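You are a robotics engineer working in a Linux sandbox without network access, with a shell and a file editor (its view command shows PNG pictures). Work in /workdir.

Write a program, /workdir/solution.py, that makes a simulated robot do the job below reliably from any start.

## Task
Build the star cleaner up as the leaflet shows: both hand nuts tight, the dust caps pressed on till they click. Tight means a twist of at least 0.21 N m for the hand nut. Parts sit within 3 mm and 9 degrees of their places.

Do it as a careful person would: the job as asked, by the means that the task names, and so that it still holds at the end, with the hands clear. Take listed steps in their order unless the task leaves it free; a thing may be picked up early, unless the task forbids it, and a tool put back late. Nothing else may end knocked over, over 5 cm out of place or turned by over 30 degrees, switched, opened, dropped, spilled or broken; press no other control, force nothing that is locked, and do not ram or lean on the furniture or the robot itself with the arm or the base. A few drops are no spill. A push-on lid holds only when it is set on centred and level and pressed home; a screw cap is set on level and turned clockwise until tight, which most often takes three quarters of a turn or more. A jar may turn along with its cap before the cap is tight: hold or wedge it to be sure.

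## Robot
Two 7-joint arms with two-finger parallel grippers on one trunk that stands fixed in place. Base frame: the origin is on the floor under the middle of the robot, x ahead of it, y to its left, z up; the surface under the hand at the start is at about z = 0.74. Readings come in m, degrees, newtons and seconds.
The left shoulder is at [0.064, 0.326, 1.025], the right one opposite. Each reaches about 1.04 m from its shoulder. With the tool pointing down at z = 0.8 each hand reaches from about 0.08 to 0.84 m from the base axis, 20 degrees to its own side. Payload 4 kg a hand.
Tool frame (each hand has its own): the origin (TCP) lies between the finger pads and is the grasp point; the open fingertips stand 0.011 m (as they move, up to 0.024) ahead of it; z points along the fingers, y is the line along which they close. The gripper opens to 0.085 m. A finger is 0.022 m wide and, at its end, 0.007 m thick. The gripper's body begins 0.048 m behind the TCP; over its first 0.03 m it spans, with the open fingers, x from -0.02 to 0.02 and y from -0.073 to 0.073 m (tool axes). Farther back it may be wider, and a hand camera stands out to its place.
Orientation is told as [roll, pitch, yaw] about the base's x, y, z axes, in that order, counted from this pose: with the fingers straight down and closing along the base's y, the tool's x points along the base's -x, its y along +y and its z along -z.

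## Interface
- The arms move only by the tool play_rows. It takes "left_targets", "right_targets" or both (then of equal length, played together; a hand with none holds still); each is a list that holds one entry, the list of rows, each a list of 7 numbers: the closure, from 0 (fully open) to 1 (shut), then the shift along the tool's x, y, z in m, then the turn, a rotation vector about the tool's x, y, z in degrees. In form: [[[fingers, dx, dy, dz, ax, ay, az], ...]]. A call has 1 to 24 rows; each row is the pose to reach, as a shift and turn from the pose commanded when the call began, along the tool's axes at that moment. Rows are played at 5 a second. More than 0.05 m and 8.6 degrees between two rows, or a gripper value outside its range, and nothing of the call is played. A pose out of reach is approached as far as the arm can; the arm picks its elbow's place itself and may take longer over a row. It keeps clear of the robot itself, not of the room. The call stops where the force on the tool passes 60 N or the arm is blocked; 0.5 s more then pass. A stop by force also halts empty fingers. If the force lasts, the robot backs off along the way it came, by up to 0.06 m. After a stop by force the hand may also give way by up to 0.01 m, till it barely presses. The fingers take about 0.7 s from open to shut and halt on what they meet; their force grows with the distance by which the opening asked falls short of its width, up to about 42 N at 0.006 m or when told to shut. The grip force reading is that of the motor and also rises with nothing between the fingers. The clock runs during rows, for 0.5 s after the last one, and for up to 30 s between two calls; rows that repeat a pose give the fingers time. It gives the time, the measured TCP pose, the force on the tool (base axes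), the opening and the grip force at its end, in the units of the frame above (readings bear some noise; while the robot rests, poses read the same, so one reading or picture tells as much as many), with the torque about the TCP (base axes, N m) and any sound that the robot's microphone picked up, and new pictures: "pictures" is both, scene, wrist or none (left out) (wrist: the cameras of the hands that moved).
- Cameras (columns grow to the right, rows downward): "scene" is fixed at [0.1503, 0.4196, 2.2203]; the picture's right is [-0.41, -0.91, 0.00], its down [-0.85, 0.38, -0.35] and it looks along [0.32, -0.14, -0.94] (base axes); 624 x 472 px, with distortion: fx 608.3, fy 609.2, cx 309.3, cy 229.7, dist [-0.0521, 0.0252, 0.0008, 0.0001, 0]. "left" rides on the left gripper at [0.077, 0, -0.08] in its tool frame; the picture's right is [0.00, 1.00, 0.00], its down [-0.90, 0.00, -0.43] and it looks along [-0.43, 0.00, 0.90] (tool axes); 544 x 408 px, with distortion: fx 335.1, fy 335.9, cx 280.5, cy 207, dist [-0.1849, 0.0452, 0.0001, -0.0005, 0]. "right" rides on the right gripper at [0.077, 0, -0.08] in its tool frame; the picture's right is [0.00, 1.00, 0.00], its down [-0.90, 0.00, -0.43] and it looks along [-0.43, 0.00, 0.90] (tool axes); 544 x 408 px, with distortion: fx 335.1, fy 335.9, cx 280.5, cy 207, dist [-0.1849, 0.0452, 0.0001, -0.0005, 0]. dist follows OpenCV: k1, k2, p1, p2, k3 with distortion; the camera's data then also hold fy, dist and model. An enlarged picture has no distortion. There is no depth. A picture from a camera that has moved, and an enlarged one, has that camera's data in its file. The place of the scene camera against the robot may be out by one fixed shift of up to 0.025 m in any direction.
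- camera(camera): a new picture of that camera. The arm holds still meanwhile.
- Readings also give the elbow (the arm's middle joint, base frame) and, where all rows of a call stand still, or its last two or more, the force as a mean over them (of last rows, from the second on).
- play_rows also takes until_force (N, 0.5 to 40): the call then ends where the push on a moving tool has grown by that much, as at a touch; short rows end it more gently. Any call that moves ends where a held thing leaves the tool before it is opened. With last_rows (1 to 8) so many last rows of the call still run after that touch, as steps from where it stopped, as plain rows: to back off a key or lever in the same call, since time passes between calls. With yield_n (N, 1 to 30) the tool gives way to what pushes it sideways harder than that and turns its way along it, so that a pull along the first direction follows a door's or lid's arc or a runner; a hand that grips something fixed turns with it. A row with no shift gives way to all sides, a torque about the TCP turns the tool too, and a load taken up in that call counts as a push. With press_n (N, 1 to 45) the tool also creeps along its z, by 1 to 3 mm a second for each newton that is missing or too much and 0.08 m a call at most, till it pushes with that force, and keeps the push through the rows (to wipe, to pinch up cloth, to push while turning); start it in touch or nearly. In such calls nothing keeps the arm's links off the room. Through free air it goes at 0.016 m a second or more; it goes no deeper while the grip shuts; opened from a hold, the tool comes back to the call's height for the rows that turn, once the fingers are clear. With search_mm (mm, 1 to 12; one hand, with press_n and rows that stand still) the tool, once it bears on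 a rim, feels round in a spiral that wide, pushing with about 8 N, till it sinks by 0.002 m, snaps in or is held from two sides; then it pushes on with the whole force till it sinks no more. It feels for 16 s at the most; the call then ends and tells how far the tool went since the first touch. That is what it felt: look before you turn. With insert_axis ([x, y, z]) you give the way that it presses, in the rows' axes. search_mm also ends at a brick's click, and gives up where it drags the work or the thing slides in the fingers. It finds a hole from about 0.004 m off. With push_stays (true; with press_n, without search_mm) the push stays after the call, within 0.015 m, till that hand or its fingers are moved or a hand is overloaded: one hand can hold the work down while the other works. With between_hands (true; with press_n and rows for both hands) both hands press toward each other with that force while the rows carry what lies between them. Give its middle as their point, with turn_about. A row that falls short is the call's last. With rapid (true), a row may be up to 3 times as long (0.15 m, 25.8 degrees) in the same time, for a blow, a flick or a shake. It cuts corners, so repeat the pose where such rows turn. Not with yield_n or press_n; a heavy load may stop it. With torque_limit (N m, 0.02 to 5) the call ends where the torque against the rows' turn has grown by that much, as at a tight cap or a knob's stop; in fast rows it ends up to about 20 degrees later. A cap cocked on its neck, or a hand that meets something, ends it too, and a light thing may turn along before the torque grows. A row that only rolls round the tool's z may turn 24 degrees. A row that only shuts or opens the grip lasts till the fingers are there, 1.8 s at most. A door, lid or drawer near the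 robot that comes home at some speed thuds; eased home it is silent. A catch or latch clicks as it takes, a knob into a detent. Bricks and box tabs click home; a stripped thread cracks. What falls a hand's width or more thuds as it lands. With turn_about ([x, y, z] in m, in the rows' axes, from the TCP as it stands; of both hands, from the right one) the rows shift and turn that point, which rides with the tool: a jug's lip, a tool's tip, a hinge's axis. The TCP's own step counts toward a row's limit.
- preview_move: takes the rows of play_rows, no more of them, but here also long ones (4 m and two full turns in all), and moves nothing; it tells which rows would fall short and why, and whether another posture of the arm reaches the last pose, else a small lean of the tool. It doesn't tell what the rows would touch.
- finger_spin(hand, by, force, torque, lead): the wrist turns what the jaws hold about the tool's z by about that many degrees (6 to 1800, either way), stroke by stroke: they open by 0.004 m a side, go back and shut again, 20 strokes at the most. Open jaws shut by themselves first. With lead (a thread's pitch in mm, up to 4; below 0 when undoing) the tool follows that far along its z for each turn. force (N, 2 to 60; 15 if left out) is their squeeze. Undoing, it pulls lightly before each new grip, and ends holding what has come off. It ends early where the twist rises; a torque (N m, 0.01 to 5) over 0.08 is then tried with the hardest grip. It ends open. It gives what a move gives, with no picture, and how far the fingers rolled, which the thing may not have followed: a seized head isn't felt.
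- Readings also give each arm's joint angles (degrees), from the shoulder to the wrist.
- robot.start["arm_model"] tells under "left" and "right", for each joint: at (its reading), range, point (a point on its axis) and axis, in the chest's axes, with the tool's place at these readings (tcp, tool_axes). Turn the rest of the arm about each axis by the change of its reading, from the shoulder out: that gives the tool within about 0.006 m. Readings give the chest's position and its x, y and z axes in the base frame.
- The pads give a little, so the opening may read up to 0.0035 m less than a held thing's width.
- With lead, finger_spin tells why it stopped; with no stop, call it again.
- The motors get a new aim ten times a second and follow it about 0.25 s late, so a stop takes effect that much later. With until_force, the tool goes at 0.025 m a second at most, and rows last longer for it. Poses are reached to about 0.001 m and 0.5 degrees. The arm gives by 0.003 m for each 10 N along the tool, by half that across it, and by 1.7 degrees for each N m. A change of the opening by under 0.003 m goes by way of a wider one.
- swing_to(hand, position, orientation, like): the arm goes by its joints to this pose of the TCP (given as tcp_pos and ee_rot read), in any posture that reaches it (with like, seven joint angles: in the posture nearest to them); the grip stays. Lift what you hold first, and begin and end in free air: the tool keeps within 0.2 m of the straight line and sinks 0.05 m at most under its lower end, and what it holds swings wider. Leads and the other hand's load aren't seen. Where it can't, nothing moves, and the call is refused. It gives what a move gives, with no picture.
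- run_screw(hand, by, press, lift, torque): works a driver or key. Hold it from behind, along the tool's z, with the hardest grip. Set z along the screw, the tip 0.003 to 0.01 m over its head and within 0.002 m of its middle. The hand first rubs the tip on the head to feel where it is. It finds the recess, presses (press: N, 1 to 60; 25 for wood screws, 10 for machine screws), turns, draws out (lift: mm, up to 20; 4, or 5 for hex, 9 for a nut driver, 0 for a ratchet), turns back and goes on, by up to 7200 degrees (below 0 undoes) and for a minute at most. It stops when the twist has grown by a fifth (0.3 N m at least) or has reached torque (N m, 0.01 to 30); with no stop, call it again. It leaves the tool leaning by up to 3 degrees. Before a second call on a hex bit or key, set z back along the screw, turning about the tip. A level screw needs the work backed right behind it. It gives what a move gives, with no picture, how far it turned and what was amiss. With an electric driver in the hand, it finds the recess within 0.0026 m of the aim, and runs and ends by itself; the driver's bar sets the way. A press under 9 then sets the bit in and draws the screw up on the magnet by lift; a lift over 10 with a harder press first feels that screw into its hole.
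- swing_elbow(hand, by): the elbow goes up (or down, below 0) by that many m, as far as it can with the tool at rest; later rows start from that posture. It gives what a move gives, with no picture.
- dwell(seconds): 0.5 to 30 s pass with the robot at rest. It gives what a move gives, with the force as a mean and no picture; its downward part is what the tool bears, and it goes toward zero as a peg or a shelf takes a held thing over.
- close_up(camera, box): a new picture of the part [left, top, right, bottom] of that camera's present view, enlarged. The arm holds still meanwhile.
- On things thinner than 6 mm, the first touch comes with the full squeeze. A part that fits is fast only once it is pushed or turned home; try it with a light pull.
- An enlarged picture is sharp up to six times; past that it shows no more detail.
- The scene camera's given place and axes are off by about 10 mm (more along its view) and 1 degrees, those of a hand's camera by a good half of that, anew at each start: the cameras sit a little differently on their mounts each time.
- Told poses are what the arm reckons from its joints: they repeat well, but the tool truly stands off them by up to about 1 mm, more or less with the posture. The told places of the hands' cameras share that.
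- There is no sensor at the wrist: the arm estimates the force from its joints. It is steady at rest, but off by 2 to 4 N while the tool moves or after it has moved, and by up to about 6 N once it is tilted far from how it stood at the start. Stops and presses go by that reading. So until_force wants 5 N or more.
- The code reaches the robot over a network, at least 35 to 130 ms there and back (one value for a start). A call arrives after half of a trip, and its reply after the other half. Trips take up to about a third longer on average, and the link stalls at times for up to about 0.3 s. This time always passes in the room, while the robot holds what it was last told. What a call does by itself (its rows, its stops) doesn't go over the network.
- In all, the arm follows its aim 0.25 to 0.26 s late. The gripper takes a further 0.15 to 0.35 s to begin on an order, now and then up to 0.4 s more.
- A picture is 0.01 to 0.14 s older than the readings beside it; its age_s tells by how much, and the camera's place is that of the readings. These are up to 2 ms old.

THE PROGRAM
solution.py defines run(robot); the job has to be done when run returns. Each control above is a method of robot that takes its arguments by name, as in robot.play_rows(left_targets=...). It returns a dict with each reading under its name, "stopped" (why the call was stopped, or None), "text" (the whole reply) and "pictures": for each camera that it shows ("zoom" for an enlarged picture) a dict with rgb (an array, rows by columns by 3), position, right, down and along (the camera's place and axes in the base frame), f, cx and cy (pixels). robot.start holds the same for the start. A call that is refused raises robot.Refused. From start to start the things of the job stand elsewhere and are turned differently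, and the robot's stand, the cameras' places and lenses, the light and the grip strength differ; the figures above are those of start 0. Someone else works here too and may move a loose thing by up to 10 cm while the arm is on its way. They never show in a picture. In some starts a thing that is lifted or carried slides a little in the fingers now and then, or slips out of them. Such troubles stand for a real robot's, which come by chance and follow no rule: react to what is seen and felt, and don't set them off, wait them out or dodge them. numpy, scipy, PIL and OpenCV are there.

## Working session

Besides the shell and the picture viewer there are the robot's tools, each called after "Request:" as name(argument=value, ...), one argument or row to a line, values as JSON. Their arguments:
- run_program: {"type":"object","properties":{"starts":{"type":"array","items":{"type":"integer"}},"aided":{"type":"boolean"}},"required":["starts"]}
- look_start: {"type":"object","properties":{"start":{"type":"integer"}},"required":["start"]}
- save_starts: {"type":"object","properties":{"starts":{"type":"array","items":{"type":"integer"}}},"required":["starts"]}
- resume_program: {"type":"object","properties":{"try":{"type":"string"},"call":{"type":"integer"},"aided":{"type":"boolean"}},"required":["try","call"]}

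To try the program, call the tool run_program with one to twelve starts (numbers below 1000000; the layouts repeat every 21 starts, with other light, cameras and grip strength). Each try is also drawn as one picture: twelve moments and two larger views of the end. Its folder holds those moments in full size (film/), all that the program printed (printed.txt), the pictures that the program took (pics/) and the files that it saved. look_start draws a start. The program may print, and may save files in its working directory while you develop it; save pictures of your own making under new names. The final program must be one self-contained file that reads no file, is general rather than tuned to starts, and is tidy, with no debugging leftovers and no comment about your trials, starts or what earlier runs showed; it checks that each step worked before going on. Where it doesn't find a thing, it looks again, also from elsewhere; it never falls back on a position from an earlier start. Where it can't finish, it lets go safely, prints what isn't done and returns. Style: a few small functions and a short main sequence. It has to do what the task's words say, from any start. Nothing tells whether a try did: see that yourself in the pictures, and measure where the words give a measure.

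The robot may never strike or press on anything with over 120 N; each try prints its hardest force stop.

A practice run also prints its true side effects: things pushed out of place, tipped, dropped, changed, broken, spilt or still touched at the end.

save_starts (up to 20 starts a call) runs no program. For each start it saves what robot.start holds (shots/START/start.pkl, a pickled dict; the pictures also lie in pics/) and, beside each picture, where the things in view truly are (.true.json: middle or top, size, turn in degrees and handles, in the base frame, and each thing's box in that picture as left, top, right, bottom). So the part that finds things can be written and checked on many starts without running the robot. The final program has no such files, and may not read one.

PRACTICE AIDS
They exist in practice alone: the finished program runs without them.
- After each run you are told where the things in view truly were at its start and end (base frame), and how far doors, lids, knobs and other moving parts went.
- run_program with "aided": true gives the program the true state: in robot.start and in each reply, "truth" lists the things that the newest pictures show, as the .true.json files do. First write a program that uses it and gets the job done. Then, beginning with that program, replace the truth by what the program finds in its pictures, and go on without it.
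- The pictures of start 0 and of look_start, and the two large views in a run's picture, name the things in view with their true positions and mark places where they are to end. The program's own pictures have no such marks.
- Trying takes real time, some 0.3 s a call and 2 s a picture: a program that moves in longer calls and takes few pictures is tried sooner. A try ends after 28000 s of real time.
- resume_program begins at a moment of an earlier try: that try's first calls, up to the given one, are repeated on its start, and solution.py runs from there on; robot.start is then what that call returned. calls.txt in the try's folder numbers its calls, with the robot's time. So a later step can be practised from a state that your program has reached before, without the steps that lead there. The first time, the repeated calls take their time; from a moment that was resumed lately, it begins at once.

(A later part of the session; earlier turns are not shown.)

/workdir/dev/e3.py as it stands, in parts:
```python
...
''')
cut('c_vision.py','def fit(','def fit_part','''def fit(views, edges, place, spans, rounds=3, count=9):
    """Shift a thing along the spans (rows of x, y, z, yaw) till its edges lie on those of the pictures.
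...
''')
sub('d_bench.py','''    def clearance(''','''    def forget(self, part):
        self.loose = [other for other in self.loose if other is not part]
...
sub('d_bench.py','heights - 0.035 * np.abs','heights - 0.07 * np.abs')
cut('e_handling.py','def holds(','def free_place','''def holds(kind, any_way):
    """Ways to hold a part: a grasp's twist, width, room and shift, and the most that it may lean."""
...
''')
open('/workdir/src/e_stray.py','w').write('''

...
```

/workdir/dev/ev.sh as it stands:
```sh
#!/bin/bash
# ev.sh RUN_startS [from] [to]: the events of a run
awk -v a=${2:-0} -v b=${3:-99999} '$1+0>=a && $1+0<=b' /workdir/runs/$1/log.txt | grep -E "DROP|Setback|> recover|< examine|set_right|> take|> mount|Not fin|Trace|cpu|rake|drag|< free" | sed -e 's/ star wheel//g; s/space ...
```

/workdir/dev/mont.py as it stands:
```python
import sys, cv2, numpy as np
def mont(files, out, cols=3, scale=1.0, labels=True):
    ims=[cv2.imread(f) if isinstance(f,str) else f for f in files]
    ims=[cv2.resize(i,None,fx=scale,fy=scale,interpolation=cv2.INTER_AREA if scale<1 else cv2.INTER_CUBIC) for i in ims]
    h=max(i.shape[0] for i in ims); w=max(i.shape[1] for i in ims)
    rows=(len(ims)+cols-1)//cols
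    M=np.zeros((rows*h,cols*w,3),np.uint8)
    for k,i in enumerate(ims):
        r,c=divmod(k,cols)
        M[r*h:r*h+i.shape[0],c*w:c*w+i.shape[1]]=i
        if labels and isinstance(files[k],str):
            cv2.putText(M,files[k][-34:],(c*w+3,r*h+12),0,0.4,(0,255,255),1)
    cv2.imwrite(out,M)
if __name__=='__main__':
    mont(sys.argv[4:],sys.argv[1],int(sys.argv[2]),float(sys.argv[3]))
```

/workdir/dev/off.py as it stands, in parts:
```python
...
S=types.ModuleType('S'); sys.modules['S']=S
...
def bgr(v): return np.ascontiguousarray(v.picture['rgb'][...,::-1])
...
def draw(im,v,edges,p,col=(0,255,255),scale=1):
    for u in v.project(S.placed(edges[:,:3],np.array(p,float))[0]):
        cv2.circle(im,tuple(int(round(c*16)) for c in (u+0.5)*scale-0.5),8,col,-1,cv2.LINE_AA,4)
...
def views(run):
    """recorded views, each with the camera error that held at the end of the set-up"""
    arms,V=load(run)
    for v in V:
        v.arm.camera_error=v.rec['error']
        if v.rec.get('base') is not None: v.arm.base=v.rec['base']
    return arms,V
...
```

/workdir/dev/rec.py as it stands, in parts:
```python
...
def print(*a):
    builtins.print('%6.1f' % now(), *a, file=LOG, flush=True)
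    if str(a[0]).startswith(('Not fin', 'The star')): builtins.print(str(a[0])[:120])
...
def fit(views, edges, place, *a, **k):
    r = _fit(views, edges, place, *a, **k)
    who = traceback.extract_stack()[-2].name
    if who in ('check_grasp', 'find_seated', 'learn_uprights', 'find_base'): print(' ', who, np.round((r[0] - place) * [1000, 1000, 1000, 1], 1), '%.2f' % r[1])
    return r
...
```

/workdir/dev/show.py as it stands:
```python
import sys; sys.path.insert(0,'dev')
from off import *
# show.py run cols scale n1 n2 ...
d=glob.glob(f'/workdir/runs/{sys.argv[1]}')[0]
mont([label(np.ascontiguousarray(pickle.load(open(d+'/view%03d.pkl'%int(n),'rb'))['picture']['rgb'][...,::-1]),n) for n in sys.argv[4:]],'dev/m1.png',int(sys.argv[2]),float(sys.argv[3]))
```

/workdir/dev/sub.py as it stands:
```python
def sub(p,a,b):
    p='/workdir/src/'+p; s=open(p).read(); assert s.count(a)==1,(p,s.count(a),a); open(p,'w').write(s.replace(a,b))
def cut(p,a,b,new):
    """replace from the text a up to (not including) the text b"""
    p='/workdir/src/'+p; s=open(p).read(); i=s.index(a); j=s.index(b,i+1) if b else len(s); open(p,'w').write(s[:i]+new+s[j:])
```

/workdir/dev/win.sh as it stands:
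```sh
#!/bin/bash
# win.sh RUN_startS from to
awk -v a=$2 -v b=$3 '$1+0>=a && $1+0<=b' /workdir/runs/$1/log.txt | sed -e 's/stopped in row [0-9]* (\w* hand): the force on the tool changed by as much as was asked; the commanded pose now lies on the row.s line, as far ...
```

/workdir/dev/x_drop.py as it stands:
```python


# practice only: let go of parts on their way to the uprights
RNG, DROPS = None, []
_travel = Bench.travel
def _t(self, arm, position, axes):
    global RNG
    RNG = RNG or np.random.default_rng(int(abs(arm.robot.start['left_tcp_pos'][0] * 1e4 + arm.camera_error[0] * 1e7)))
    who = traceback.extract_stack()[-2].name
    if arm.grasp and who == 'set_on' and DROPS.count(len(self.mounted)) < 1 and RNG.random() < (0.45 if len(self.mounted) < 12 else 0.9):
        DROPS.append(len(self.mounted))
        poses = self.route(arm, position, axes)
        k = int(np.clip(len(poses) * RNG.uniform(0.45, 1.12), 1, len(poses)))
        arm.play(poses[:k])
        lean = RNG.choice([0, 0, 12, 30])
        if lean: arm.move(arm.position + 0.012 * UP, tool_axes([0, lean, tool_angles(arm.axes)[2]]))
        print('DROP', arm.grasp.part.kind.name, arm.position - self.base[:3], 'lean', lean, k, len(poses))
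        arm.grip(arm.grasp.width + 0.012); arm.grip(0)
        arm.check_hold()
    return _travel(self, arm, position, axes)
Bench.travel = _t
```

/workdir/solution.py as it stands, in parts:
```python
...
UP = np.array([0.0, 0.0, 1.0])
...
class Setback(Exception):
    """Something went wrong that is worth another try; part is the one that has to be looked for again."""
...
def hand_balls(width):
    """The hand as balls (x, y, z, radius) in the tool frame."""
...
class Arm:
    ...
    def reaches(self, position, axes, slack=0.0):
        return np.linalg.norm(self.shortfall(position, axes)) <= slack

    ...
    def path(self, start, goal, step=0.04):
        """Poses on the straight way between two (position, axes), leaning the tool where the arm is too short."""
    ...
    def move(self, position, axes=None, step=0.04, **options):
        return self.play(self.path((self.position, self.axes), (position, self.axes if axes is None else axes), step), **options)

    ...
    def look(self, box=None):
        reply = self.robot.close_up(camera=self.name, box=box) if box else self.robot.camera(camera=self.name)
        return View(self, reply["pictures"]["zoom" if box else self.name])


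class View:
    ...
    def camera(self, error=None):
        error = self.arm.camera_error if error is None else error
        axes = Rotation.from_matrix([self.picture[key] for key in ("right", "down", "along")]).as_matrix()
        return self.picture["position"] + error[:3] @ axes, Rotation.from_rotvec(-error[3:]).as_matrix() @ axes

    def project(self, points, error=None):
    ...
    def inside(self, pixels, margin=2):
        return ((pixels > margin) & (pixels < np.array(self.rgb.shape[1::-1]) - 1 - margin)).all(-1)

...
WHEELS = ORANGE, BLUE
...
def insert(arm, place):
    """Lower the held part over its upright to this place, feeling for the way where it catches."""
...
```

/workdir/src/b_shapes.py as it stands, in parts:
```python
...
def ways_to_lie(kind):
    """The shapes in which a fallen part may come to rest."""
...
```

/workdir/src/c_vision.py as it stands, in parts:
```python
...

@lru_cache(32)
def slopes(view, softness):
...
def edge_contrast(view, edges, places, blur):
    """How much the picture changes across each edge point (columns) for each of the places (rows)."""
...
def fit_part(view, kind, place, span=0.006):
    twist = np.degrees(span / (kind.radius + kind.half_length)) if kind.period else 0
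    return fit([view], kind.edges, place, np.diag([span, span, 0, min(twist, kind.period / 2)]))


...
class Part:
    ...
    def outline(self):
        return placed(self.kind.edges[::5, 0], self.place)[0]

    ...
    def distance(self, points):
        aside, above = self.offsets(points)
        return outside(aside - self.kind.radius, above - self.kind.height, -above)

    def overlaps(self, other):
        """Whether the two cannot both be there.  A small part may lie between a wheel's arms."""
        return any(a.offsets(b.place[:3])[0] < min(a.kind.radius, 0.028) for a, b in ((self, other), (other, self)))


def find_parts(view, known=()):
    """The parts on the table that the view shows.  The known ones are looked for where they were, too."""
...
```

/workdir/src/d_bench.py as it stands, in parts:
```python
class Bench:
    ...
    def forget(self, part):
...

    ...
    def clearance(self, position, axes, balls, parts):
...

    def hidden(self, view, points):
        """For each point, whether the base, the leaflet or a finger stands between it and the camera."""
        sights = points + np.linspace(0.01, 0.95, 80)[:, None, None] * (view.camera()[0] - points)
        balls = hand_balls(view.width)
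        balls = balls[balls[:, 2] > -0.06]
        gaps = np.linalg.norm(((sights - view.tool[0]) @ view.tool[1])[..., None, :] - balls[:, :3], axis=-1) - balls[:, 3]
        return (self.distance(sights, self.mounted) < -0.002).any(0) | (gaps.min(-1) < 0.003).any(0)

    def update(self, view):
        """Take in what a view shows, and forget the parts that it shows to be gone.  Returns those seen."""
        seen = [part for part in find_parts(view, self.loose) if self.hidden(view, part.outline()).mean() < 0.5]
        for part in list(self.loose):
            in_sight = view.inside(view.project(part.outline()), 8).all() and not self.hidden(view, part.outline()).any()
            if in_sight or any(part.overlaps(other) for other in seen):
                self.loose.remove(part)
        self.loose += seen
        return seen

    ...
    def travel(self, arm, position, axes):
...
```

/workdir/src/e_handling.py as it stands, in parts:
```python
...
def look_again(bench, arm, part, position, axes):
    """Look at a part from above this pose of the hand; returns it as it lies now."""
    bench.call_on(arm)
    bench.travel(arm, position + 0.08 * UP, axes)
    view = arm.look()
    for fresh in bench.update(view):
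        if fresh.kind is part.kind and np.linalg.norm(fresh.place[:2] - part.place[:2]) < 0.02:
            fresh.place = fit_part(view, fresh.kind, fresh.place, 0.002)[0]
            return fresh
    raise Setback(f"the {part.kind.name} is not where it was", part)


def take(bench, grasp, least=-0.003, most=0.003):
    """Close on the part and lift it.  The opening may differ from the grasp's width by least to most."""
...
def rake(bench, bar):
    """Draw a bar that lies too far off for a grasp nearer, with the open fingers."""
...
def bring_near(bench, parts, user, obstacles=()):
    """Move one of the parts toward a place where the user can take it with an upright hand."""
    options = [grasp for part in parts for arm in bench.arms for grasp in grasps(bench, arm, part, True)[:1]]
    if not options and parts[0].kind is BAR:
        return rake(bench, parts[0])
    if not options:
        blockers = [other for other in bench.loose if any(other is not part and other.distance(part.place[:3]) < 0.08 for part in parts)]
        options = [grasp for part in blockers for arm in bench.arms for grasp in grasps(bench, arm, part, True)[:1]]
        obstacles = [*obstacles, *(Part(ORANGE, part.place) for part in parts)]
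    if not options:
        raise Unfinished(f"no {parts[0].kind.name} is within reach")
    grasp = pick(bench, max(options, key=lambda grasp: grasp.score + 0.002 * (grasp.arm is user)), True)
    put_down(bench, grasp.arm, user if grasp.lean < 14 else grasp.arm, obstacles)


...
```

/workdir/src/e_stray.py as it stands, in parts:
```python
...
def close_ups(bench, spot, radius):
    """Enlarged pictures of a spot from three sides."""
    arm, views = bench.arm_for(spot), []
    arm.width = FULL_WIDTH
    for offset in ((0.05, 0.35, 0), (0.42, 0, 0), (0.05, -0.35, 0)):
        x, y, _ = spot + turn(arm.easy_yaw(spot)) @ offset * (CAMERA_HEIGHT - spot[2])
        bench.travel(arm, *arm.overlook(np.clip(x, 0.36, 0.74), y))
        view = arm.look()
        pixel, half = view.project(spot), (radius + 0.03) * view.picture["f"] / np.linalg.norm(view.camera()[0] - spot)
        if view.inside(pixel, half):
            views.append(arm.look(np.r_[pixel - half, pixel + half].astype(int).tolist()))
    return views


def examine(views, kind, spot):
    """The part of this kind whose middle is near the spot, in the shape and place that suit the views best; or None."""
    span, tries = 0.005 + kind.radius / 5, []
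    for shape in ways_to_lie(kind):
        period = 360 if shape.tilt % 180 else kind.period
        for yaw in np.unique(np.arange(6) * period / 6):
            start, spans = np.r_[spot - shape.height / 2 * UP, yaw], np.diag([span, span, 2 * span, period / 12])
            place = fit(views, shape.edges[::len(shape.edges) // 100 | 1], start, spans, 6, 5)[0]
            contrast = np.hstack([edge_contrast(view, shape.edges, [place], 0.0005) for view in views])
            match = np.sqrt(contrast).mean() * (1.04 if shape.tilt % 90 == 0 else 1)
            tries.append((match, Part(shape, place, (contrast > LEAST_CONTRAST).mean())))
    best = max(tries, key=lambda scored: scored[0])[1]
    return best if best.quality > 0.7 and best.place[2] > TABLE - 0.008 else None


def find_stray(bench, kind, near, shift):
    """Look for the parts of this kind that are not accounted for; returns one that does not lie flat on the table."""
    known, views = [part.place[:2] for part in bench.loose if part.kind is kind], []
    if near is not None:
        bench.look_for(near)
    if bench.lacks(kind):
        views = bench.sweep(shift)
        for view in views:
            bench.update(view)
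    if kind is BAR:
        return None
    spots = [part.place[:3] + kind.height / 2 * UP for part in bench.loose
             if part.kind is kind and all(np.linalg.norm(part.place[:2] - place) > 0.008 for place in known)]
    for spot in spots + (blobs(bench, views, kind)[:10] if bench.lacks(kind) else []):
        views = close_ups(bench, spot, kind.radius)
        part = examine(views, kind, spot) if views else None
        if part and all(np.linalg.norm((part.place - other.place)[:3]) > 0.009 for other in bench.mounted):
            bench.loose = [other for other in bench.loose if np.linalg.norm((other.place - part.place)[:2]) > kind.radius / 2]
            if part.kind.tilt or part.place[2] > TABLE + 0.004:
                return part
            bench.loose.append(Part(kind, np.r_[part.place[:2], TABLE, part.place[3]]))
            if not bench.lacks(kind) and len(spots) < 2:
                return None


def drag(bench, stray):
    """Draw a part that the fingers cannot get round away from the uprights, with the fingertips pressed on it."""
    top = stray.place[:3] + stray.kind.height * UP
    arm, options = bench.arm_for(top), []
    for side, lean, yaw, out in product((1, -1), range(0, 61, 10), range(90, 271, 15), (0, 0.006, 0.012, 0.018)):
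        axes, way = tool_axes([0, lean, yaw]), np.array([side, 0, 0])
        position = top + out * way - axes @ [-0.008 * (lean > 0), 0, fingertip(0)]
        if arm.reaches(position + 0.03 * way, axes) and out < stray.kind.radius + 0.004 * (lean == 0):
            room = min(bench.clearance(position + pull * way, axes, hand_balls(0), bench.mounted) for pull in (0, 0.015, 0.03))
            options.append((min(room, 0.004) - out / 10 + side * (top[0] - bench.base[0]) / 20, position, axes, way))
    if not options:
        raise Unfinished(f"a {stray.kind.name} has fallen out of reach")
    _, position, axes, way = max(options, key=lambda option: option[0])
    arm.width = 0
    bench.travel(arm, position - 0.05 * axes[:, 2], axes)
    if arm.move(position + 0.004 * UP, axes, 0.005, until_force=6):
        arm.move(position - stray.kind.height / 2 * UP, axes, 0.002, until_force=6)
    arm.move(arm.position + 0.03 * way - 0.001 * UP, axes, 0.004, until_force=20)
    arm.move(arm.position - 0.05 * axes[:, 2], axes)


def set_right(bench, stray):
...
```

View /workdir/dev/m1.png

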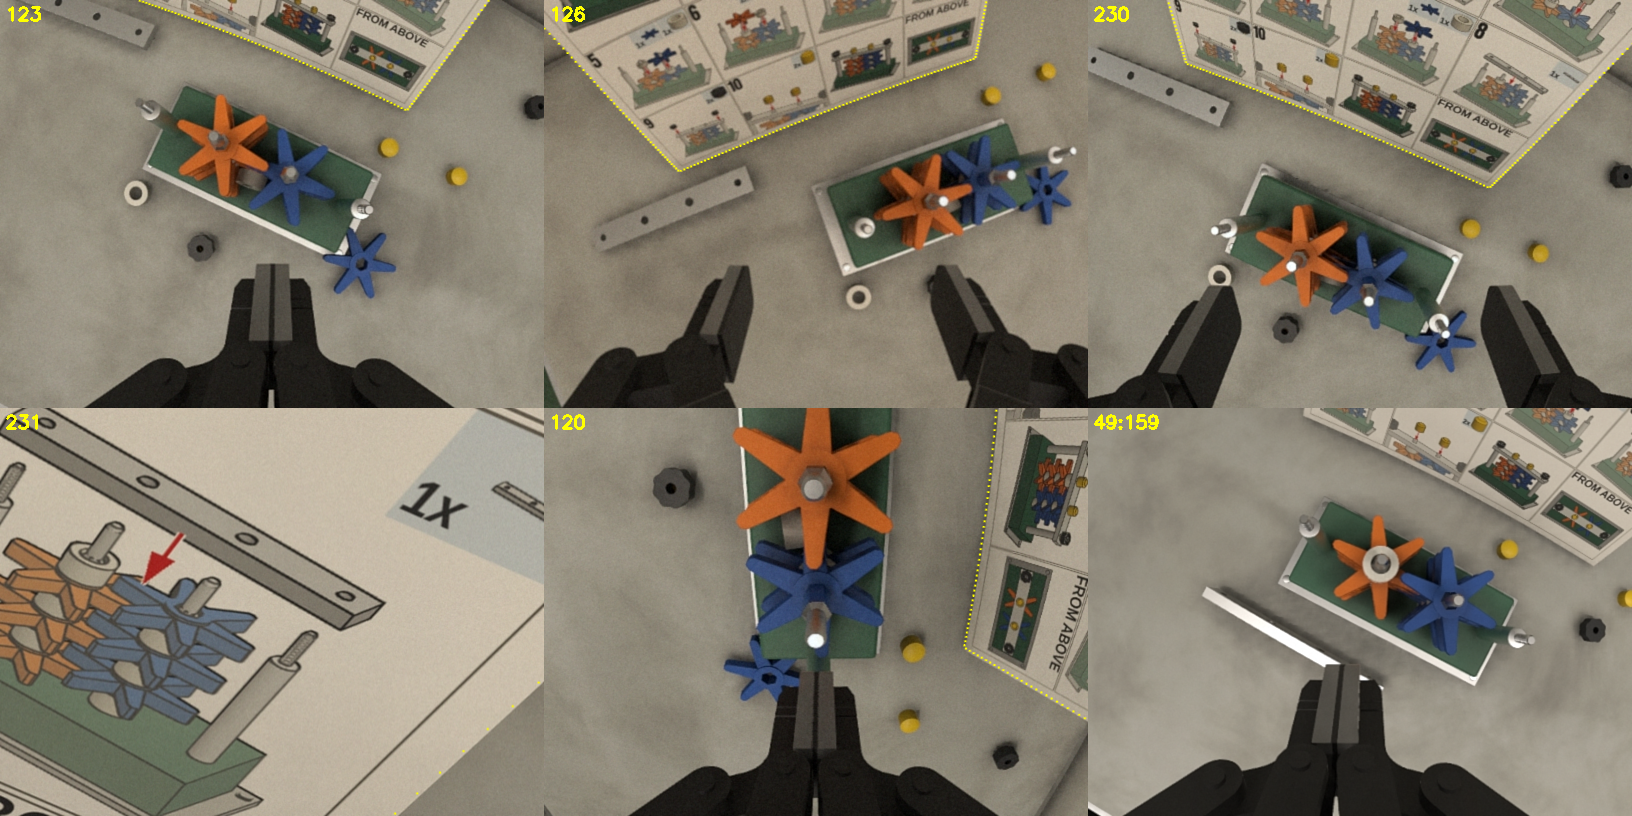

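```bash
cd /workdir; python3 - <<'E'
import sys; sys.path.insert(0,'dev')
from sub import *
sub('c_vision.py','@lru_cache(32)','@lru_cache(24)')
sub('d_bench.py','''    def hidden(self, view, points):
        """For each point, whether the base, the leaflet or a finger stands between it and the camera."""''','''    def hidden(self, view, points, parts):
        """For each point, whether the base, the leaflet, a finger or one of the parts hides it from the camera."""''')
sub('d_bench.py','(self.distance(sights, self.mounted) < -0.002)','(self.distance(sights, parts) < -0.002)')
cut('d_bench.py','        seen = [part for part in find_parts(view, self.loose)','        self.loose += seen','''        seen = [part for part in find_parts(view, self.loose) if self.hidden(view, part.outline(), self.mounted).mean() < 0.5]
        for part in list(self.loose):
            in_sight = view.inside(view.project(part.outline()), 8) & ~self.hidden(view, part.outline(), self.mounted)
            if in_sight.all() or any(part.overlaps(other) for other in seen):
                self.loose.remove(part)
''')
cut('e_handling.py','    bench.travel(arm, position + 0.08 * UP, axes)\n    view = arm.look()','    raise Setback(f"the {part.kind.name} is not where it was"','''    for rise in (0.08, 0.18):
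        bench.travel(arm, position + rise * UP, axes)
        view = arm.look()
        for fresh in bench.update(view):
            if fresh.kind is part.kind and np.linalg.norm(fresh.place[:2] - part.place[:2]) < 0.02:
                fresh.place = fit_part(view, fresh.kind, fresh.place, 0.002)[0]
                return fresh
''')
sub('e_handling.py','''        return rake(bench, parts[0])
''','''        beside_base = np.linalg.norm((parts[0].place - bench.base)[:2]) < 0.15
        return drag(bench, parts[0]) if beside_base else rake(bench, parts[0])
''')
sub('e_stray.py','''        part = examine(views, kind, spot) if views else None
        if part and all(np.linalg.norm((part.place - other.place)[:3]) > 0.009 for other in bench.mounted):
''','''        part = examine(views, kind, spot) if views else None
        if (part and min(bench.hidden(view, part.outline(), []).mean() for view in views) < 0.25
                and all(np.linalg.norm((part.place - other.place)[:3]) > 0.009 for other in bench.mounted)):
''')
sub('e_stray.py','''        if arm.reaches(position + 0.03 * way, axes) and out < stray.kind.radius + 0.004 * (lean == 0):
''','''        if (arm.reaches(position + 0.03 * way, axes) and out < stray.kind.radius + 0.004 * (lean == 0)
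                and bench.clearance(position + 0.03 * way, axes, hand_balls(0), []) > 0):
''')
sub('e_stray.py','''    arm.move(arm.position - 0.05 * axes[:, 2], axes)
''','''    arm.move(arm.position - 0.05 * axes[:, 2], axes)
    bench.forget(stray)
''')
E
grep -n "hidden(" src/*.py | cut -c1-160; cat src/*.py dev/rec.py dev/x_drop.py > solution.py; python3 -c "import ast;ast.parse(open('solution.py').read())"; dev/ev.sh 023_start48 | tail -22; dev/ev.sh 023_start47 | tail -22
```

```text
src/d_bench.py:35:    def hidden(self, view, points, parts):
src/d_bench.py:45:        seen = [part for part in find_parts(view, self.loose) if self.hidden(view, part.outline(), self.mounted).mean() < 0.5]
src/d_bench.py:47:            in_sight = view.inside(view.project(part.outline()), 8) & ~self.hidden(view, part.outline(), self.mounted)
src/e_stray.py:70:        if (part and min(bench.hidden(view, part.outline(), []).mean() for view in views) < 0.25
2187.5 Setback: the cap slipped out of the fingers.
2187.5 > recover cap [ 0.665 -0.311 0.872 0. ]
2199.8 < examine cap tilt 0[0.665, -0.310, 0.739, 0.0] q1.00
2199.8 > mount cap 0.033 0.878
2208.5 > take G(right cap[0.502, -0.442, 0.74, 0.0] q1.00 yaw 165 lean 0 room 0.016 sh [0. 0. 0.] sc 0.020)
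2229.5 > mount cap -0.033 0.878
2233.7 > take G(right cap[0.665, -0.310, 0.74, 0.0] q1.00 yaw 180 lean 0 room 0.016 sh [0. 0. 0.] sc 0.020)
2245.4 DROP cap [-0.003 -0.105 0.224] lean 12 10 17
2248.3 Setback: the cap slipped out of the fingers.
2248.3 > recover cap [ 0.669 -0.224 0.964 0. ]
2344.9 < examine cap tilt 0[0.673, -0.086, 0.877, 0.0] q1.00
2556.7 < examine cap tilt 0[0.673, -0.085, 0.877, 0.0] q1.00
2623.3 < examine cap tilt 0[0.673, -0.086, 0.878, 0.0] q1.00
2733.5 < examine cap tilt 0[0.673, -0.085, 0.877, 0.0] q1.00
2747.4 > mount cap -0.033 0.878
2747.4 > recover cap
2836.4 < examine cap tilt 0[0.672, -0.085, 0.878, 0.0] q1.00
3045.1 < examine cap tilt 0[0.672, -0.085, 0.877, 0.0] q1.00
3132.7 < examine cap tilt 0[0.673, -0.085, 0.878, 0.0] q1.00
3232.4 < examine cap tilt 0[0.673, -0.086, 0.877, 0.0] q1.00
3257.9 Not finished: no cap was found. Not yet in place: cap
3268.0 cpu 607.446
 378.7 > take G(left blue[0.410, 0.046, 0.74, 22.160] q0.99 yaw 142 lean 0 room 0.016 sh [0. 0. 0.] sc 0.020)
 391.9 DROP blue [-0.044 -0.066 0.209] lean 12 13 16
 395.2 Setback: the blue slipped out of the fingers.
 395.2 > recover blue [0.630 0.213 0.949 0. ]
 410.3 < examine blue tilt 0[0.476, 0.017, 0.741, 26.5] q1.00
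 410.3 > mount blue -0.033 0.822
 425.3 > take G(left blue[0.477, 0.017, 0.74, 26.563] q0.99 yaw 147 lean 0 room 0.016 sh [0. 0. 0.] sc 0.019)
 450.0 > mount ring 0.033 0.822
 454.7 > take G(left ring[0.506, 0.252, 0.74, 0.0] q0.96 yaw 165 lean 0 room 0.016 sh [0. 0. 0.] sc 0.019)
 464.8 DROP ring [-0.092 -0.000 0.112 ] lean 0 7 15
 467.9 Setback: the ring slipped out of the fingers.
 467.9 > recover ring [0.583 0.279 0.851 0. ]
 481.4 < examine ring tilt 0[0.582, 0.278, 0.740, 0.0] q0.97
 481.4 > mount ring 0.033 0.822
 489.4 > take G(left ring[0.564, 0.249, 0.74, 0.0] q0.96 yaw 225 lean 0 room 0.016 sh [0. 0. 0.] sc 0.018)
 515.8 > mount orange 0.033 0.836
 522.9 > take G(left orange[0.681, 0.461, 0.74, -13.126] q0.99 yaw 227 lean 0 room 0.016 sh [0. 0. 0.] sc 0.018)
 535.8 DROP orange [0.001 0.072 0.197] lean 0 17 23
 539.0 Setback: the orange slipped out of the fingers.
 539.0 > recover orange [0.676 0.351 0.937 0. ]
 726.8 > mount orange 0.033 0.836
 726.8 > recover orange
```

```bash
cd /workdir; dev/win.sh 023_start47 535 730 130 | grep -E "examine|close_ups" | head -40
```

```text
 592.4 view 77 close_ups left [0.617 0.244 1.046] [ -0. 25. 171.] 
 592.4 view 78 close_ups left [0.617 0.244 1.046] [ -0. 25. 171.] 
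 595.2 view 79 close_ups left [0.498 0.343 1.045] [ 0. 25. -178.] 
 597.8 view 80 close_ups left [0.61 0.448 1.045] [ 0. 25. -168.] 
 597.8 view 81 close_ups left [0.61 0.448 1.045] [ 0. 25. -168.] 
 597.8 > examine [2] orange 
 657.9 view 91 close_ups left [0.628 0.239 1.045] [ 0. 25. 171.] 
 657.9 view 92 close_ups left [0.628 0.239 1.045] [ 0. 25. 171.] 
 660.6 view 93 close_ups left [0.513 0.337 1.044] [ 0. 25. -179.] 
 663.3 view 94 close_ups left [0.625 0.439 1.045] [ -0. 25. -169.] 
 663.3 view 95 close_ups left [0.625 0.439 1.045] [ -0. 25. -169.] 
 663.3 > examine [2] orange 
 721.3 view 105 close_ups left [0.616 0.239 1.045] [ -0. 25. 171.] 
 721.3 view 106 close_ups left [0.616 0.239 1.045] [ -0. 25. 171.] 
 724.1 view 107 close_ups left [0.496 0.34 1.045] [ -0. 25. -179.] 
 726.8 view 108 close_ups left [0.61 0.446 1.045] [ -0. 25. -168.] 
 726.8 view 109 close_ups left [0.61 0.446 1.045] [ -0. 25. -168.] 
 726.8 > examine [2] orange 
```

```bash
cd /workdir; python3 dev/show.py 023_start47 3 1 105 107 108 109 106 104
```

```text
(no output)
```

View /workdir/dev/m1.png

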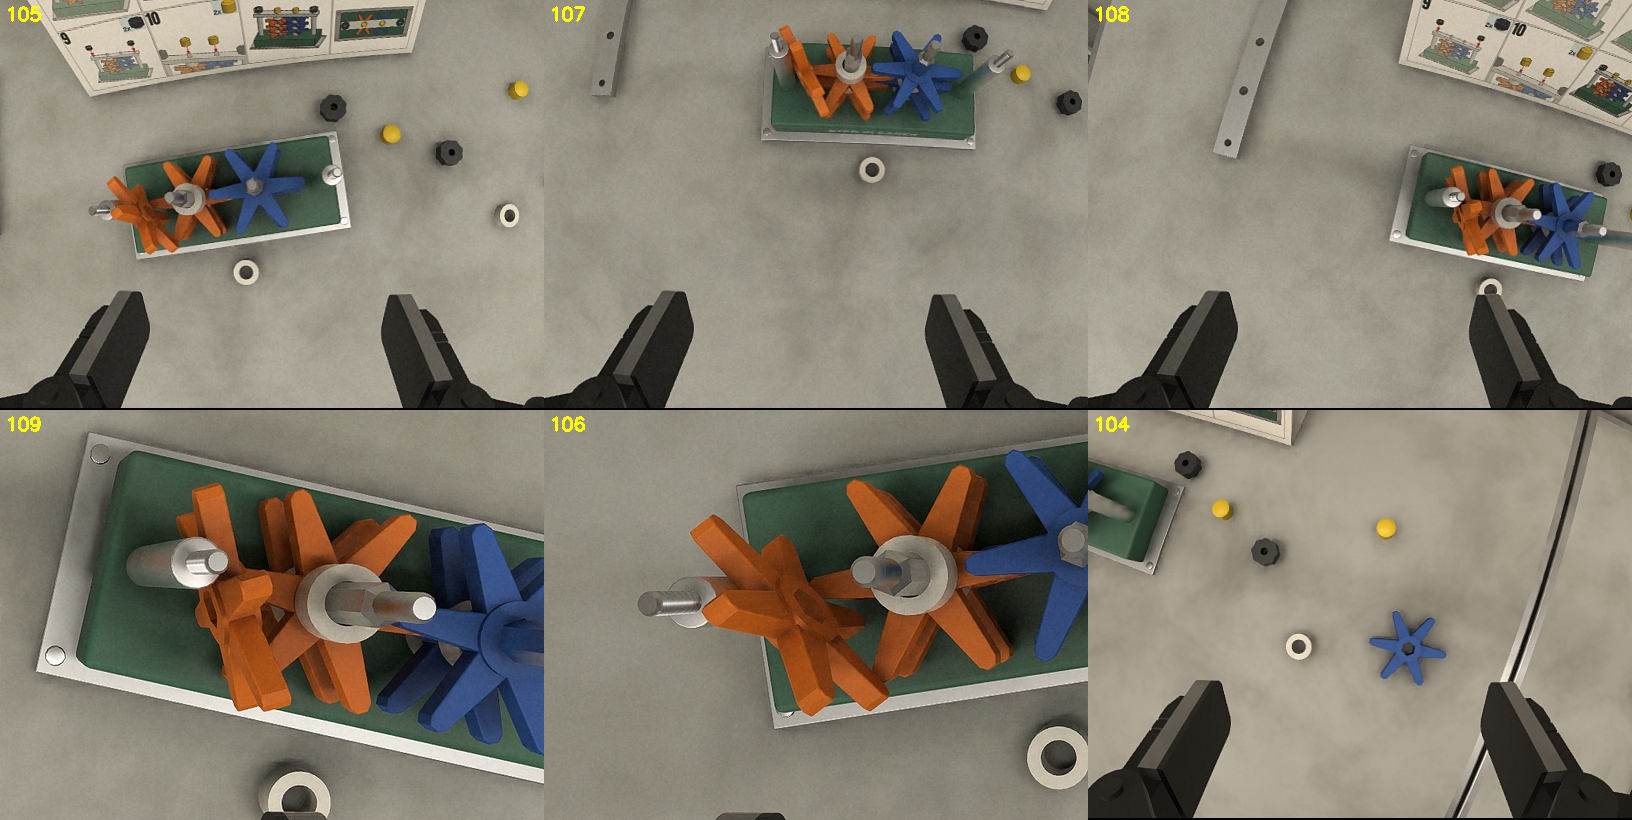

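```bash
cd /workdir; cat > dev/ex47.py <<'E'
import sys,time; sys.path.insert(0,'dev')
from off import *
from itertools import product
arms,V=views('023_start47')
def ex(views,kind,spot):
    span, tries = 0.005 + kind.radius / 5, []
    for shape in S.ways_to_lie(kind):
        period = 360 if shape.tilt % 180 else kind.period
        for yaw in np.unique(np.arange(6) * period / 6):
            start, spans = np.r_[spot - shape.height / 2 * S.UP, yaw], np.diag([span, span, 2 * span, period / 12])
            place = S.fit(views, shape.edges[::len(shape.edges) // 100 | 1], start, spans, 6, 5)[0]
            contrast = np.hstack([S.edge_contrast(view, shape.edges, [place], 0.0005) for view in views])
            match = np.sqrt(contrast).mean() * (1.04 if shape.tilt % 90 == 0 else 1)
            tries.append((match, S.Part(shape, place, (contrast > S.LEAST_CONTRAST).mean())))
    return sorted(tries,key=lambda t:-t[0])
for vs in ([106,109],[106,107,109]):
  for spot in ([0.664,0.3435,0.836],[0.664,0.358,0.837]):
    T=ex([V[i] for i in vs],S.ORANGE,np.array(spot))
    print(vs,spot)
    for m,p in T[:4]: print('  ',round(m,3),p.kind.spin,p.kind.tilt,p.place,round(p.kind.height,3),round(p.quality,2))
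p=T[0][1]; ims=[]
for i in (106,107,109):
    im=bgr(V[i]); draw(im,V[i],p.kind.edges[:,0],p.place); ims.append(cv2.resize(im,(544,408)))
cv2.imwrite('dev/m1.png',np.hstack(ims))
E
python3 dev/ex47.py
```

```text
[106, 109] [0.664, 0.3435, 0.836]
   0.238 30 90 [0.6877 0.3421 0.7859 4.44  ] 0.08 0.49
   0.227 0 90 [  0.6798   0.3192   0.7293 200.784 ] 0.092 0.5
   0.206 0 75 [ 0.6356  0.3385  0.7879 -5.8224] 0.091 0.45
   0.194 30 90 [  0.677    0.3349   0.7666 199.056 ] 0.08 0.39
[106, 109] [0.664, 0.358, 0.837]
   0.182 30 90 [  0.6698   0.3558   0.8368 201.    ] 0.08 0.39
   0.172 0 90 [ 0.6763  0.3303  0.7538 21.    ] 0.092 0.37
   0.168 30 75 [ 0.6913  0.3286  0.8034 21.4032] 0.08 0.36
   0.167 0 90 [ 0.6325  0.3348  0.8    -4.8432] 0.092 0.37
[106, 107, 109] [0.664, 0.3435, 0.836]
   0.232 0 90 [  0.6611   0.355    0.7892 294.9936] 0.092 0.5
   0.191 0 90 [  0.6831   0.3192   0.7472 192.36  ] 0.092 0.41
   0.168 0 75 [ 0.6356  0.339   0.7867 -5.4336] 0.091 0.38
   0.167 0 90 [ 0.6825  0.3192  0.7456 13.8864] 0.092 0.39
[106, 107, 109] [0.664, 0.358, 0.837]
   0.233 0 90 [  0.6604   0.3542   0.789  296.16  ] 0.092 0.54
   0.18 0 75 [  0.6534   0.3633   0.773  121.416 ] 0.091 0.46
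   0.169 0 75 [ 0.6356  0.3386  0.7872 -5.8224] 0.091 0.38
   0.168 30 75 [  0.644    0.3518   0.758  123.144 ] 0.08 0.4
```

View /workdir/dev/m1.png

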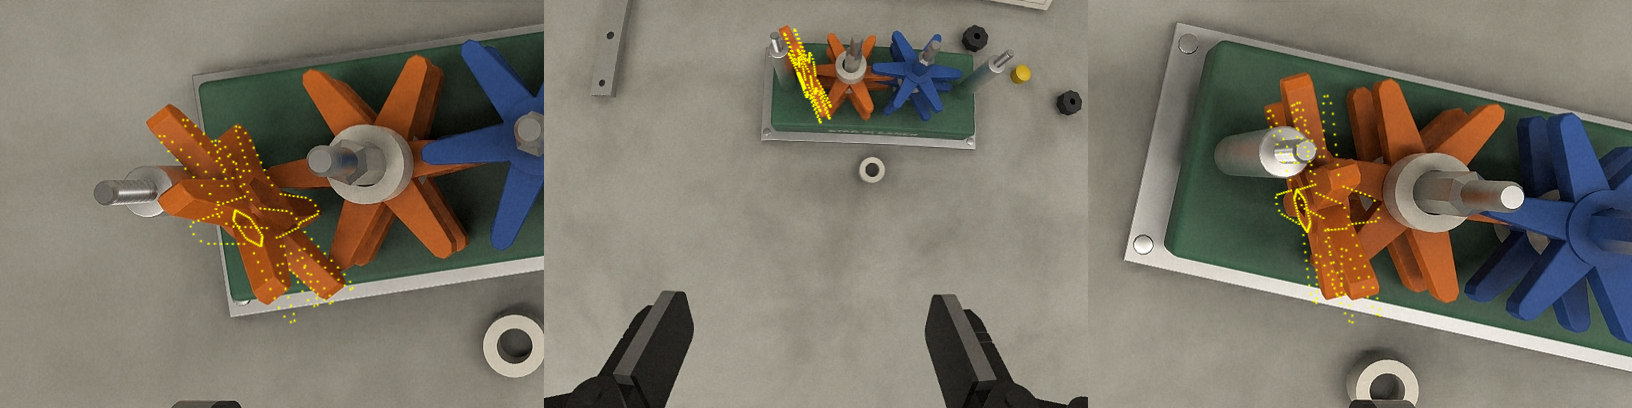

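```bash
cd /workdir; for r in runs/01[5-9]_* runs/02[0-3]_*; do [ -f $r/log.txt ] || continue; python3 - "$r" <<'E'
import sys,re
L=open(sys.argv[1]+'/log.txt').read().split('\n'); lastdrop=-99; take=None
for i,l in enumerate(L):
    m=re.match(r'\s*([\d.]+) (.*)',l)
    if not m: continue
    t=float(m[1])
    if 'DROP' in l: lastdrop=t
    if '> take' in l or '> pick' in l: take=(t,re.findall(r'\[([-\d.]+), ([-\d.]+)',l)[0])
    if 'left the tool' in l and t-lastdrop>15:
        print(sys.argv[1][5:],t,'since',round(t-take[0],1),take[1],'at',re.findall(r'at (\[[^\]]*\])',l), 'aim',re.findall(r'aim (\[[^\]]*\])',l))
E
done
```

```text
018_start0 447.5 since 21.6 ('0.5', '-0.1802') at ['[ 0.6134 -0.0324  0.9387]'] aim ['[0.6746 0.0468 0.9266]']
018_start0 1566.3 since 13.6 ('0.56', '0.0398') at ['[0.623  0.0443 0.9453]'] aim ['[0.6746 0.0468 0.9316]']
018_start3 400.2 since 16.0 ('0.7194', '-0.3536') at ['[ 0.6972 -0.2269  0.9372]'] aim ['[ 0.675  -0.1035  0.9266]']
018_start3 529.4 since 15.2 ('0.7916', '-0.1585') at ['[ 0.7578 -0.2707  0.8035]'] aim ['[ 0.6842 -0.2742  1.045 ]']
018_start4 409.4 since 10.7 ('0.8977', '0.3736') at ['[0.8953 0.373  0.7777]'] aim ['[0.8924 0.3737 0.7652]']
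019_start21 607.8 since 21.0 ('0.52', '-0.08') at ['[ 0.5997 -0.0133  0.938 ]'] aim ['[0.674  0.0469 0.9266]']
019_start23 531.2 since 21.1 ('0.5591', '-0.0807') at ['[ 0.5611 -0.0802  0.8445]'] aim ['[ 0.6728 -0.0533  0.931 ]']
019_start25 203.2 since 22.3 ('0.505', '0.4048') at ['[0.6734 0.1126 0.9297]'] aim ['[0.6726 0.1127 0.9266]']
019_start25 444.1 since 10.7 ('0.8949', '0.3729') at ['[0.8589 0.3761 0.7733]'] aim ['[0.8584 0.3758 0.77  ]']
019_start27 1102.6 since 15.1 ('0.6612', '-0.5391') at ['[ 0.6669 -0.3732  0.8356]'] aim ['[ 0.6732 -0.0886  0.9316]']
019_start29 559.3 since 14.7 ('0.7678', '0.2979') at ['[0.6686 0.2324 0.8023]'] aim ['[0.56   0.1608 0.8018]']
019_start31 653.3 since 20.1 ('0.56', '-0.1708') at ['[ 0.5578 -0.1687  0.7967]'] aim ['[0.36 0.44 1.08]']
019_start31 683.2 since 19.8 ('0.5659', '-0.1641') at ['[ 0.5655 -0.1628  0.8024]'] aim ['[0.36 0.44 1.08]']
021_start43 588.4 since 12.0 ('0.6989', '-0.3063') at ['[ 0.6823 -0.1422  0.9362]'] aim ['[ 0.6823 -0.1424  0.9377]']
021_start45 829.5 since 45.5 ('0.5905', '0.0985') at ['[0.5936 0.1005 0.7778]'] aim ['[0.5916 0.099  0.7681]']
021_start48 908.3 since 11.0 ('0.3272', '-0.3091') at ['[ 0.5466 -0.2088  0.8232]'] aim ['[ 0.6484 -0.1627  0.9375]']
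021_start48 1670.7 since 63.5 ('0.5195', '-0.1588') at ['[ 0.5191 -0.1584  0.7989]'] aim ['[ 0.5202 -0.1594  0.7988]']
023_start45 2185.7 since 11.4 ('0.7505', '-0.2541') at ['[ 0.6967 -0.1485  0.9378]'] aim ['[ 0.6731 -0.1021  0.9266]']
023_start48 327.1 since 9.8 ('0.5054', '0.1101') at ['[0.5548 0.0537 0.8084]'] aim ['[ 0.6732 -0.0855  0.9266]']
023_start48 805.6 since 10.7 ('0.3592', '-0.4278') at ['[ 0.4967 -0.3056  0.7977]'] aim ['[ 0.6732 -0.1515  0.9266]']
023_start48 1933.1 since 9.6 ('0.5537', '-0.2022') at ['[ 0.5925 -0.2079  0.8431]'] aim ['[ 0.6732 -0.2185  0.9311]']
```

```bash
cd /workdir; python3 - <<'E'
import sys; sys.path.insert(0,'dev')
from sub import *
sub('e_stray.py','''        if view.inside(pixel, half):
            views.append(arm.look(np.r_[pixel - half, pixel + half].astype(int).tolist()))
''','''        if view.inside(pixel, half / 2):
            box = np.clip([pixel - half, pixel + half], 0, view.rgb.shape[1::-1])
            views.append(arm.look(box.astype(int).ravel().tolist()))
''')
sub('e_stray.py','''    return best if best.quality > 0.7 and''','''    return best if best.quality > (0.45 if kind in WHEELS else 0.7) and''')
E
cat >> dev/rec.py <<'E'
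import resource
_run2 = run
def run(robot):
    _run2(robot)
    print('maxrss MB', resource.getrusage(resource.RUSAGE_SELF).ru_maxrss // 1024, resource.getrlimit(resource.RLIMIT_AS))
E
cat src/*.py dev/rec.py dev/x_drop.py > solution.py; python3 -c "import ast;ast.parse(open('solution.py').read())"
```

```text
(no output)
```

Request:
run_program(
  starts=[44,47,51],
)

```text
start 44: the program ran to its end; ended at 1600 s after 761 calls; force stops 0; side effects: none; picture: runs/024_start44/film.png
truly, at the start (base frame, m): orange star wheel middle [0.538, 0.097, 0.747], turned 0.0 degrees; spacer ring middle [0.536, -0.014, 0.747], turned -36.0 degrees; blue star wheel middle [0.509, -0.286, 0.747], turned 99.0 degrees; spacer ring middle [0.413, -0.011, 0.747], turned 123.0 degrees; orange star wheel middle [0.384, 0.079, 0.747], turned 103.0 degrees; spacer ring middle [0.368, 0.217, 0.747], turned -37.0 degrees; blue star wheel middle [0.634, -0.22, 0.747], turned -4.0 degrees; spacer ring middle [0.408, -0.115, 0.747], turned -137.0 degrees; orange star wheel middle [0.549, 0.264, 0.747], turned 1.0 degrees; spacer ring middle [0.728, -0.214, 0.747], turned 141.0 degrees; blue star wheel middle [0.65, -0.499, 0.747], turned 163.0 degrees; spacer ring middle [0.782, 0.023, 0.747], turned -72.0 degrees; bridge bar middle [0.789, 0.374, 0.746], turned -114.0 degrees; hand nut middle [0.863, -0.325, 0.749], turned -48.0 degrees; dust cap middle [0.776, -0.504, 0.749], turned 114.0 degrees; hand nut middle [0.628, -0.311, 0.749], turned -140.0 degrees
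truly, at the end (base frame, m): orange star wheel middle [0.674, 0.013, 0.787], turned -89.0 degrees; spacer ring middle [0.674, 0.013, 0.829], turned -67.0 degrees; blue star wheel middle [0.674, -0.053, 0.829], turned -150.0 degrees; spacer ring middle [0.674, -0.053, 0.815], turned 161.0 degrees; orange star wheel middle [0.674, 0.013, 0.815], turned 30.0 degrees; spacer ring middle [0.674, 0.013, 0.801], turned -109.0 degrees; blue star wheel middle [0.674, -0.053, 0.857], turned 90.0 degrees; spacer ring middle [0.674, -0.052, 0.787], turned -67.0 degrees; orange star wheel middle [0.674, 0.013, 0.843], turned -90.0 degrees; spacer ring middle [0.675, 0.013, 0.857], turned 86.0 degrees; blue star wheel middle [0.674, -0.053, 0.801], turned -30.0 degrees; spacer ring middle [0.674, -0.053, 0.843], turned -23.0 degrees; bridge bar middle [0.578, 0.082, 0.774], turned -157.0 degrees; hand nut middle [0.863, -0.325, 0.749], turned -48.0 degrees; dust cap middle [0.776, -0.504, 0.749], turned 114.0 degrees; hand nut middle [0.632, -0.315, 0.749], turned -133.0 degrees
Not finished: the bridge bar is not where it was. Not yet in place:

start 47: the program ran to its end; ended at 2233 s after 897 calls; force stops 0; side effects: none; picture: runs/024_start47/film.png
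truly, at the start (base frame, m): orange star wheel middle [0.511, 0.49, 0.747], turned 89.0 degrees; spacer ring middle [0.505, 0.253, 0.747], turned -102.0 degrees; blue star wheel middle [0.41, 0.048, 0.747], turned -158.0 degrees; spacer ring middle [0.438, 0.378, 0.747], turned 51.0 degrees; orange star wheel middle [0.68, 0.463, 0.747], turned -73.0 degrees; spacer ring middle [0.597, -0.066, 0.747], turned -121.0 degrees; blue star wheel middle [0.544, 0.138, 0.747], turned -73.0 degrees; spacer ring middle [0.564, 0.251, 0.747], turned -22.0 degrees; orange star wheel middle [0.58, 0.699, 0.747], turned 55.0 degrees; spacer ring middle [0.765, 0.31, 0.747], turned 142.0 degrees; blue star wheel middle [0.637, -0.187, 0.747], turned -21.0 degrees; spacer ring middle [0.544, 0.405, 0.747], turned -60.0 degrees; bridge bar middle [0.788, 0.628, 0.746], turned -3.0 degrees; hand nut middle [0.687, 0.009, 0.749], turned -124.0 degrees; dust cap middle [0.761, -0.116, 0.749], turned -50.0 degrees; hand nut middle [0.76, 0.147, 0.749], turned -171.0 degrees
truly, at the end (base frame, m): orange star wheel middle [0.674, 0.313, 0.815], turned -30.0 degrees; spacer ring middle [0.674, 0.313, 0.857], turned 68.0 degrees; blue star wheel middle [0.674, 0.247, 0.829], turned -150.0 degrees; orange star wheel middle [0.674, 0.313, 0.843], turned 90.0 degrees; blue star wheel middle [0.674, 0.247, 0.801], turned -147.0 degrees; orange star wheel middle [0.674, 0.313, 0.787], turned -90.0 degrees; blue star wheel middle [0.674, 0.248, 0.857], turned -91.0 degrees; bridge bar middle [0.675, 0.281, 0.872], turned -90.0 degrees; hand nut middle [0.674, 0.38, 0.887], turned 125.0 degrees; dust cap middle [0.674, 0.247, 0.887], turned 180.0 degrees; hand nut middle [0.674, 0.18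, 0.887], turned -54.0 degrees; dust cap middle [0.674, 0.313, 0.887], turned -91.0 degrees; keeper bar middle [0.539, -0.585, 0.745], turned -90.0 degrees; keeper bar middle [0.539, -0.64, 0.745], turned -90.0 degrees
The star cleaner is built.

start 51: the program ran to its end; ended at 1969 s after 786 calls; force stops 0; side effects: none; picture: runs/024_start51/film.png
truly, at the start (base frame, m): orange star wheel middle [0.532, 0.169, 0.747], turned -90.0 degrees; spacer ring middle [0.772, 0.003, 0.747], turned 143.0 degrees; blue star wheel middle [0.554, -0.186, 0.747], turned -23.0 degrees; spacer ring middle [0.557, 0.019, 0.747], turned -140.0 degrees; orange star wheel middle [0.709, 0.123, 0.747], turned -33.0 degrees; spacer ring middle [0.559, -0.098, 0.747], turned 180.0 degrees; blue star wheel middle [0.714, -0.267, 0.747], turned 90.0 degrees; spacer ring middle [0.342, 0.119, 0.747], turned -45.0 degrees; orange star wheel middle [0.465, 0.288, 0.747], turned -110.0 degrees; spacer ring middle [0.429, -0.097, 0.747], turned -49.0 degrees; blue star wheel middle [0.503, -0.507, 0.747], turned -1.0 degrees; spacer ring middle [0.49, -0.034, 0.747], turned -82.0 degrees; bridge bar middle [0.9, 0.286, 0.746], turned -104.0 degrees; hand nut middle [0.69, -0.377, 0.749], turned 34.0 degrees; dust cap middle [0.751, -0.124, 0.749], turned 28.0 degrees; hand nut middle [0.627, -0.458, 0.749], turned 174.0 degrees
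truly, at the end (base frame, m): orange star wheel middle [0.674, -0.037, 0.787], turned -149.0 degrees; blue star wheel middle [0.674, -0.103, 0.857], turned 30.0 degrees; orange star wheel middle [0.674, -0.037, 0.815], turned 29.0 degrees; blue star wheel middle [0.674, -0.102, 0.829], turned 149.0 degrees; orange star wheel middle [0.674, -0.037, 0.843], turned -90.0 degrees; blue star wheel middle [0.674, -0.103, 0.801], turned -36.0 degrees; bridge bar middle [0.675, -0.07, 0.872], turned -90.0 degrees; hand nut middle [0.674, 0.03, 0.887], turned -10.0 degrees; dust cap middle [0.674, -0.037, 0.887], turned 125.0 degrees; hand nut middle [0.674, -0.17, 0.887], turned -11.0 degrees; dust cap middle [0.674, -0.103, 0.887], turned -1.0 degrees
The star cleaner is built.
```

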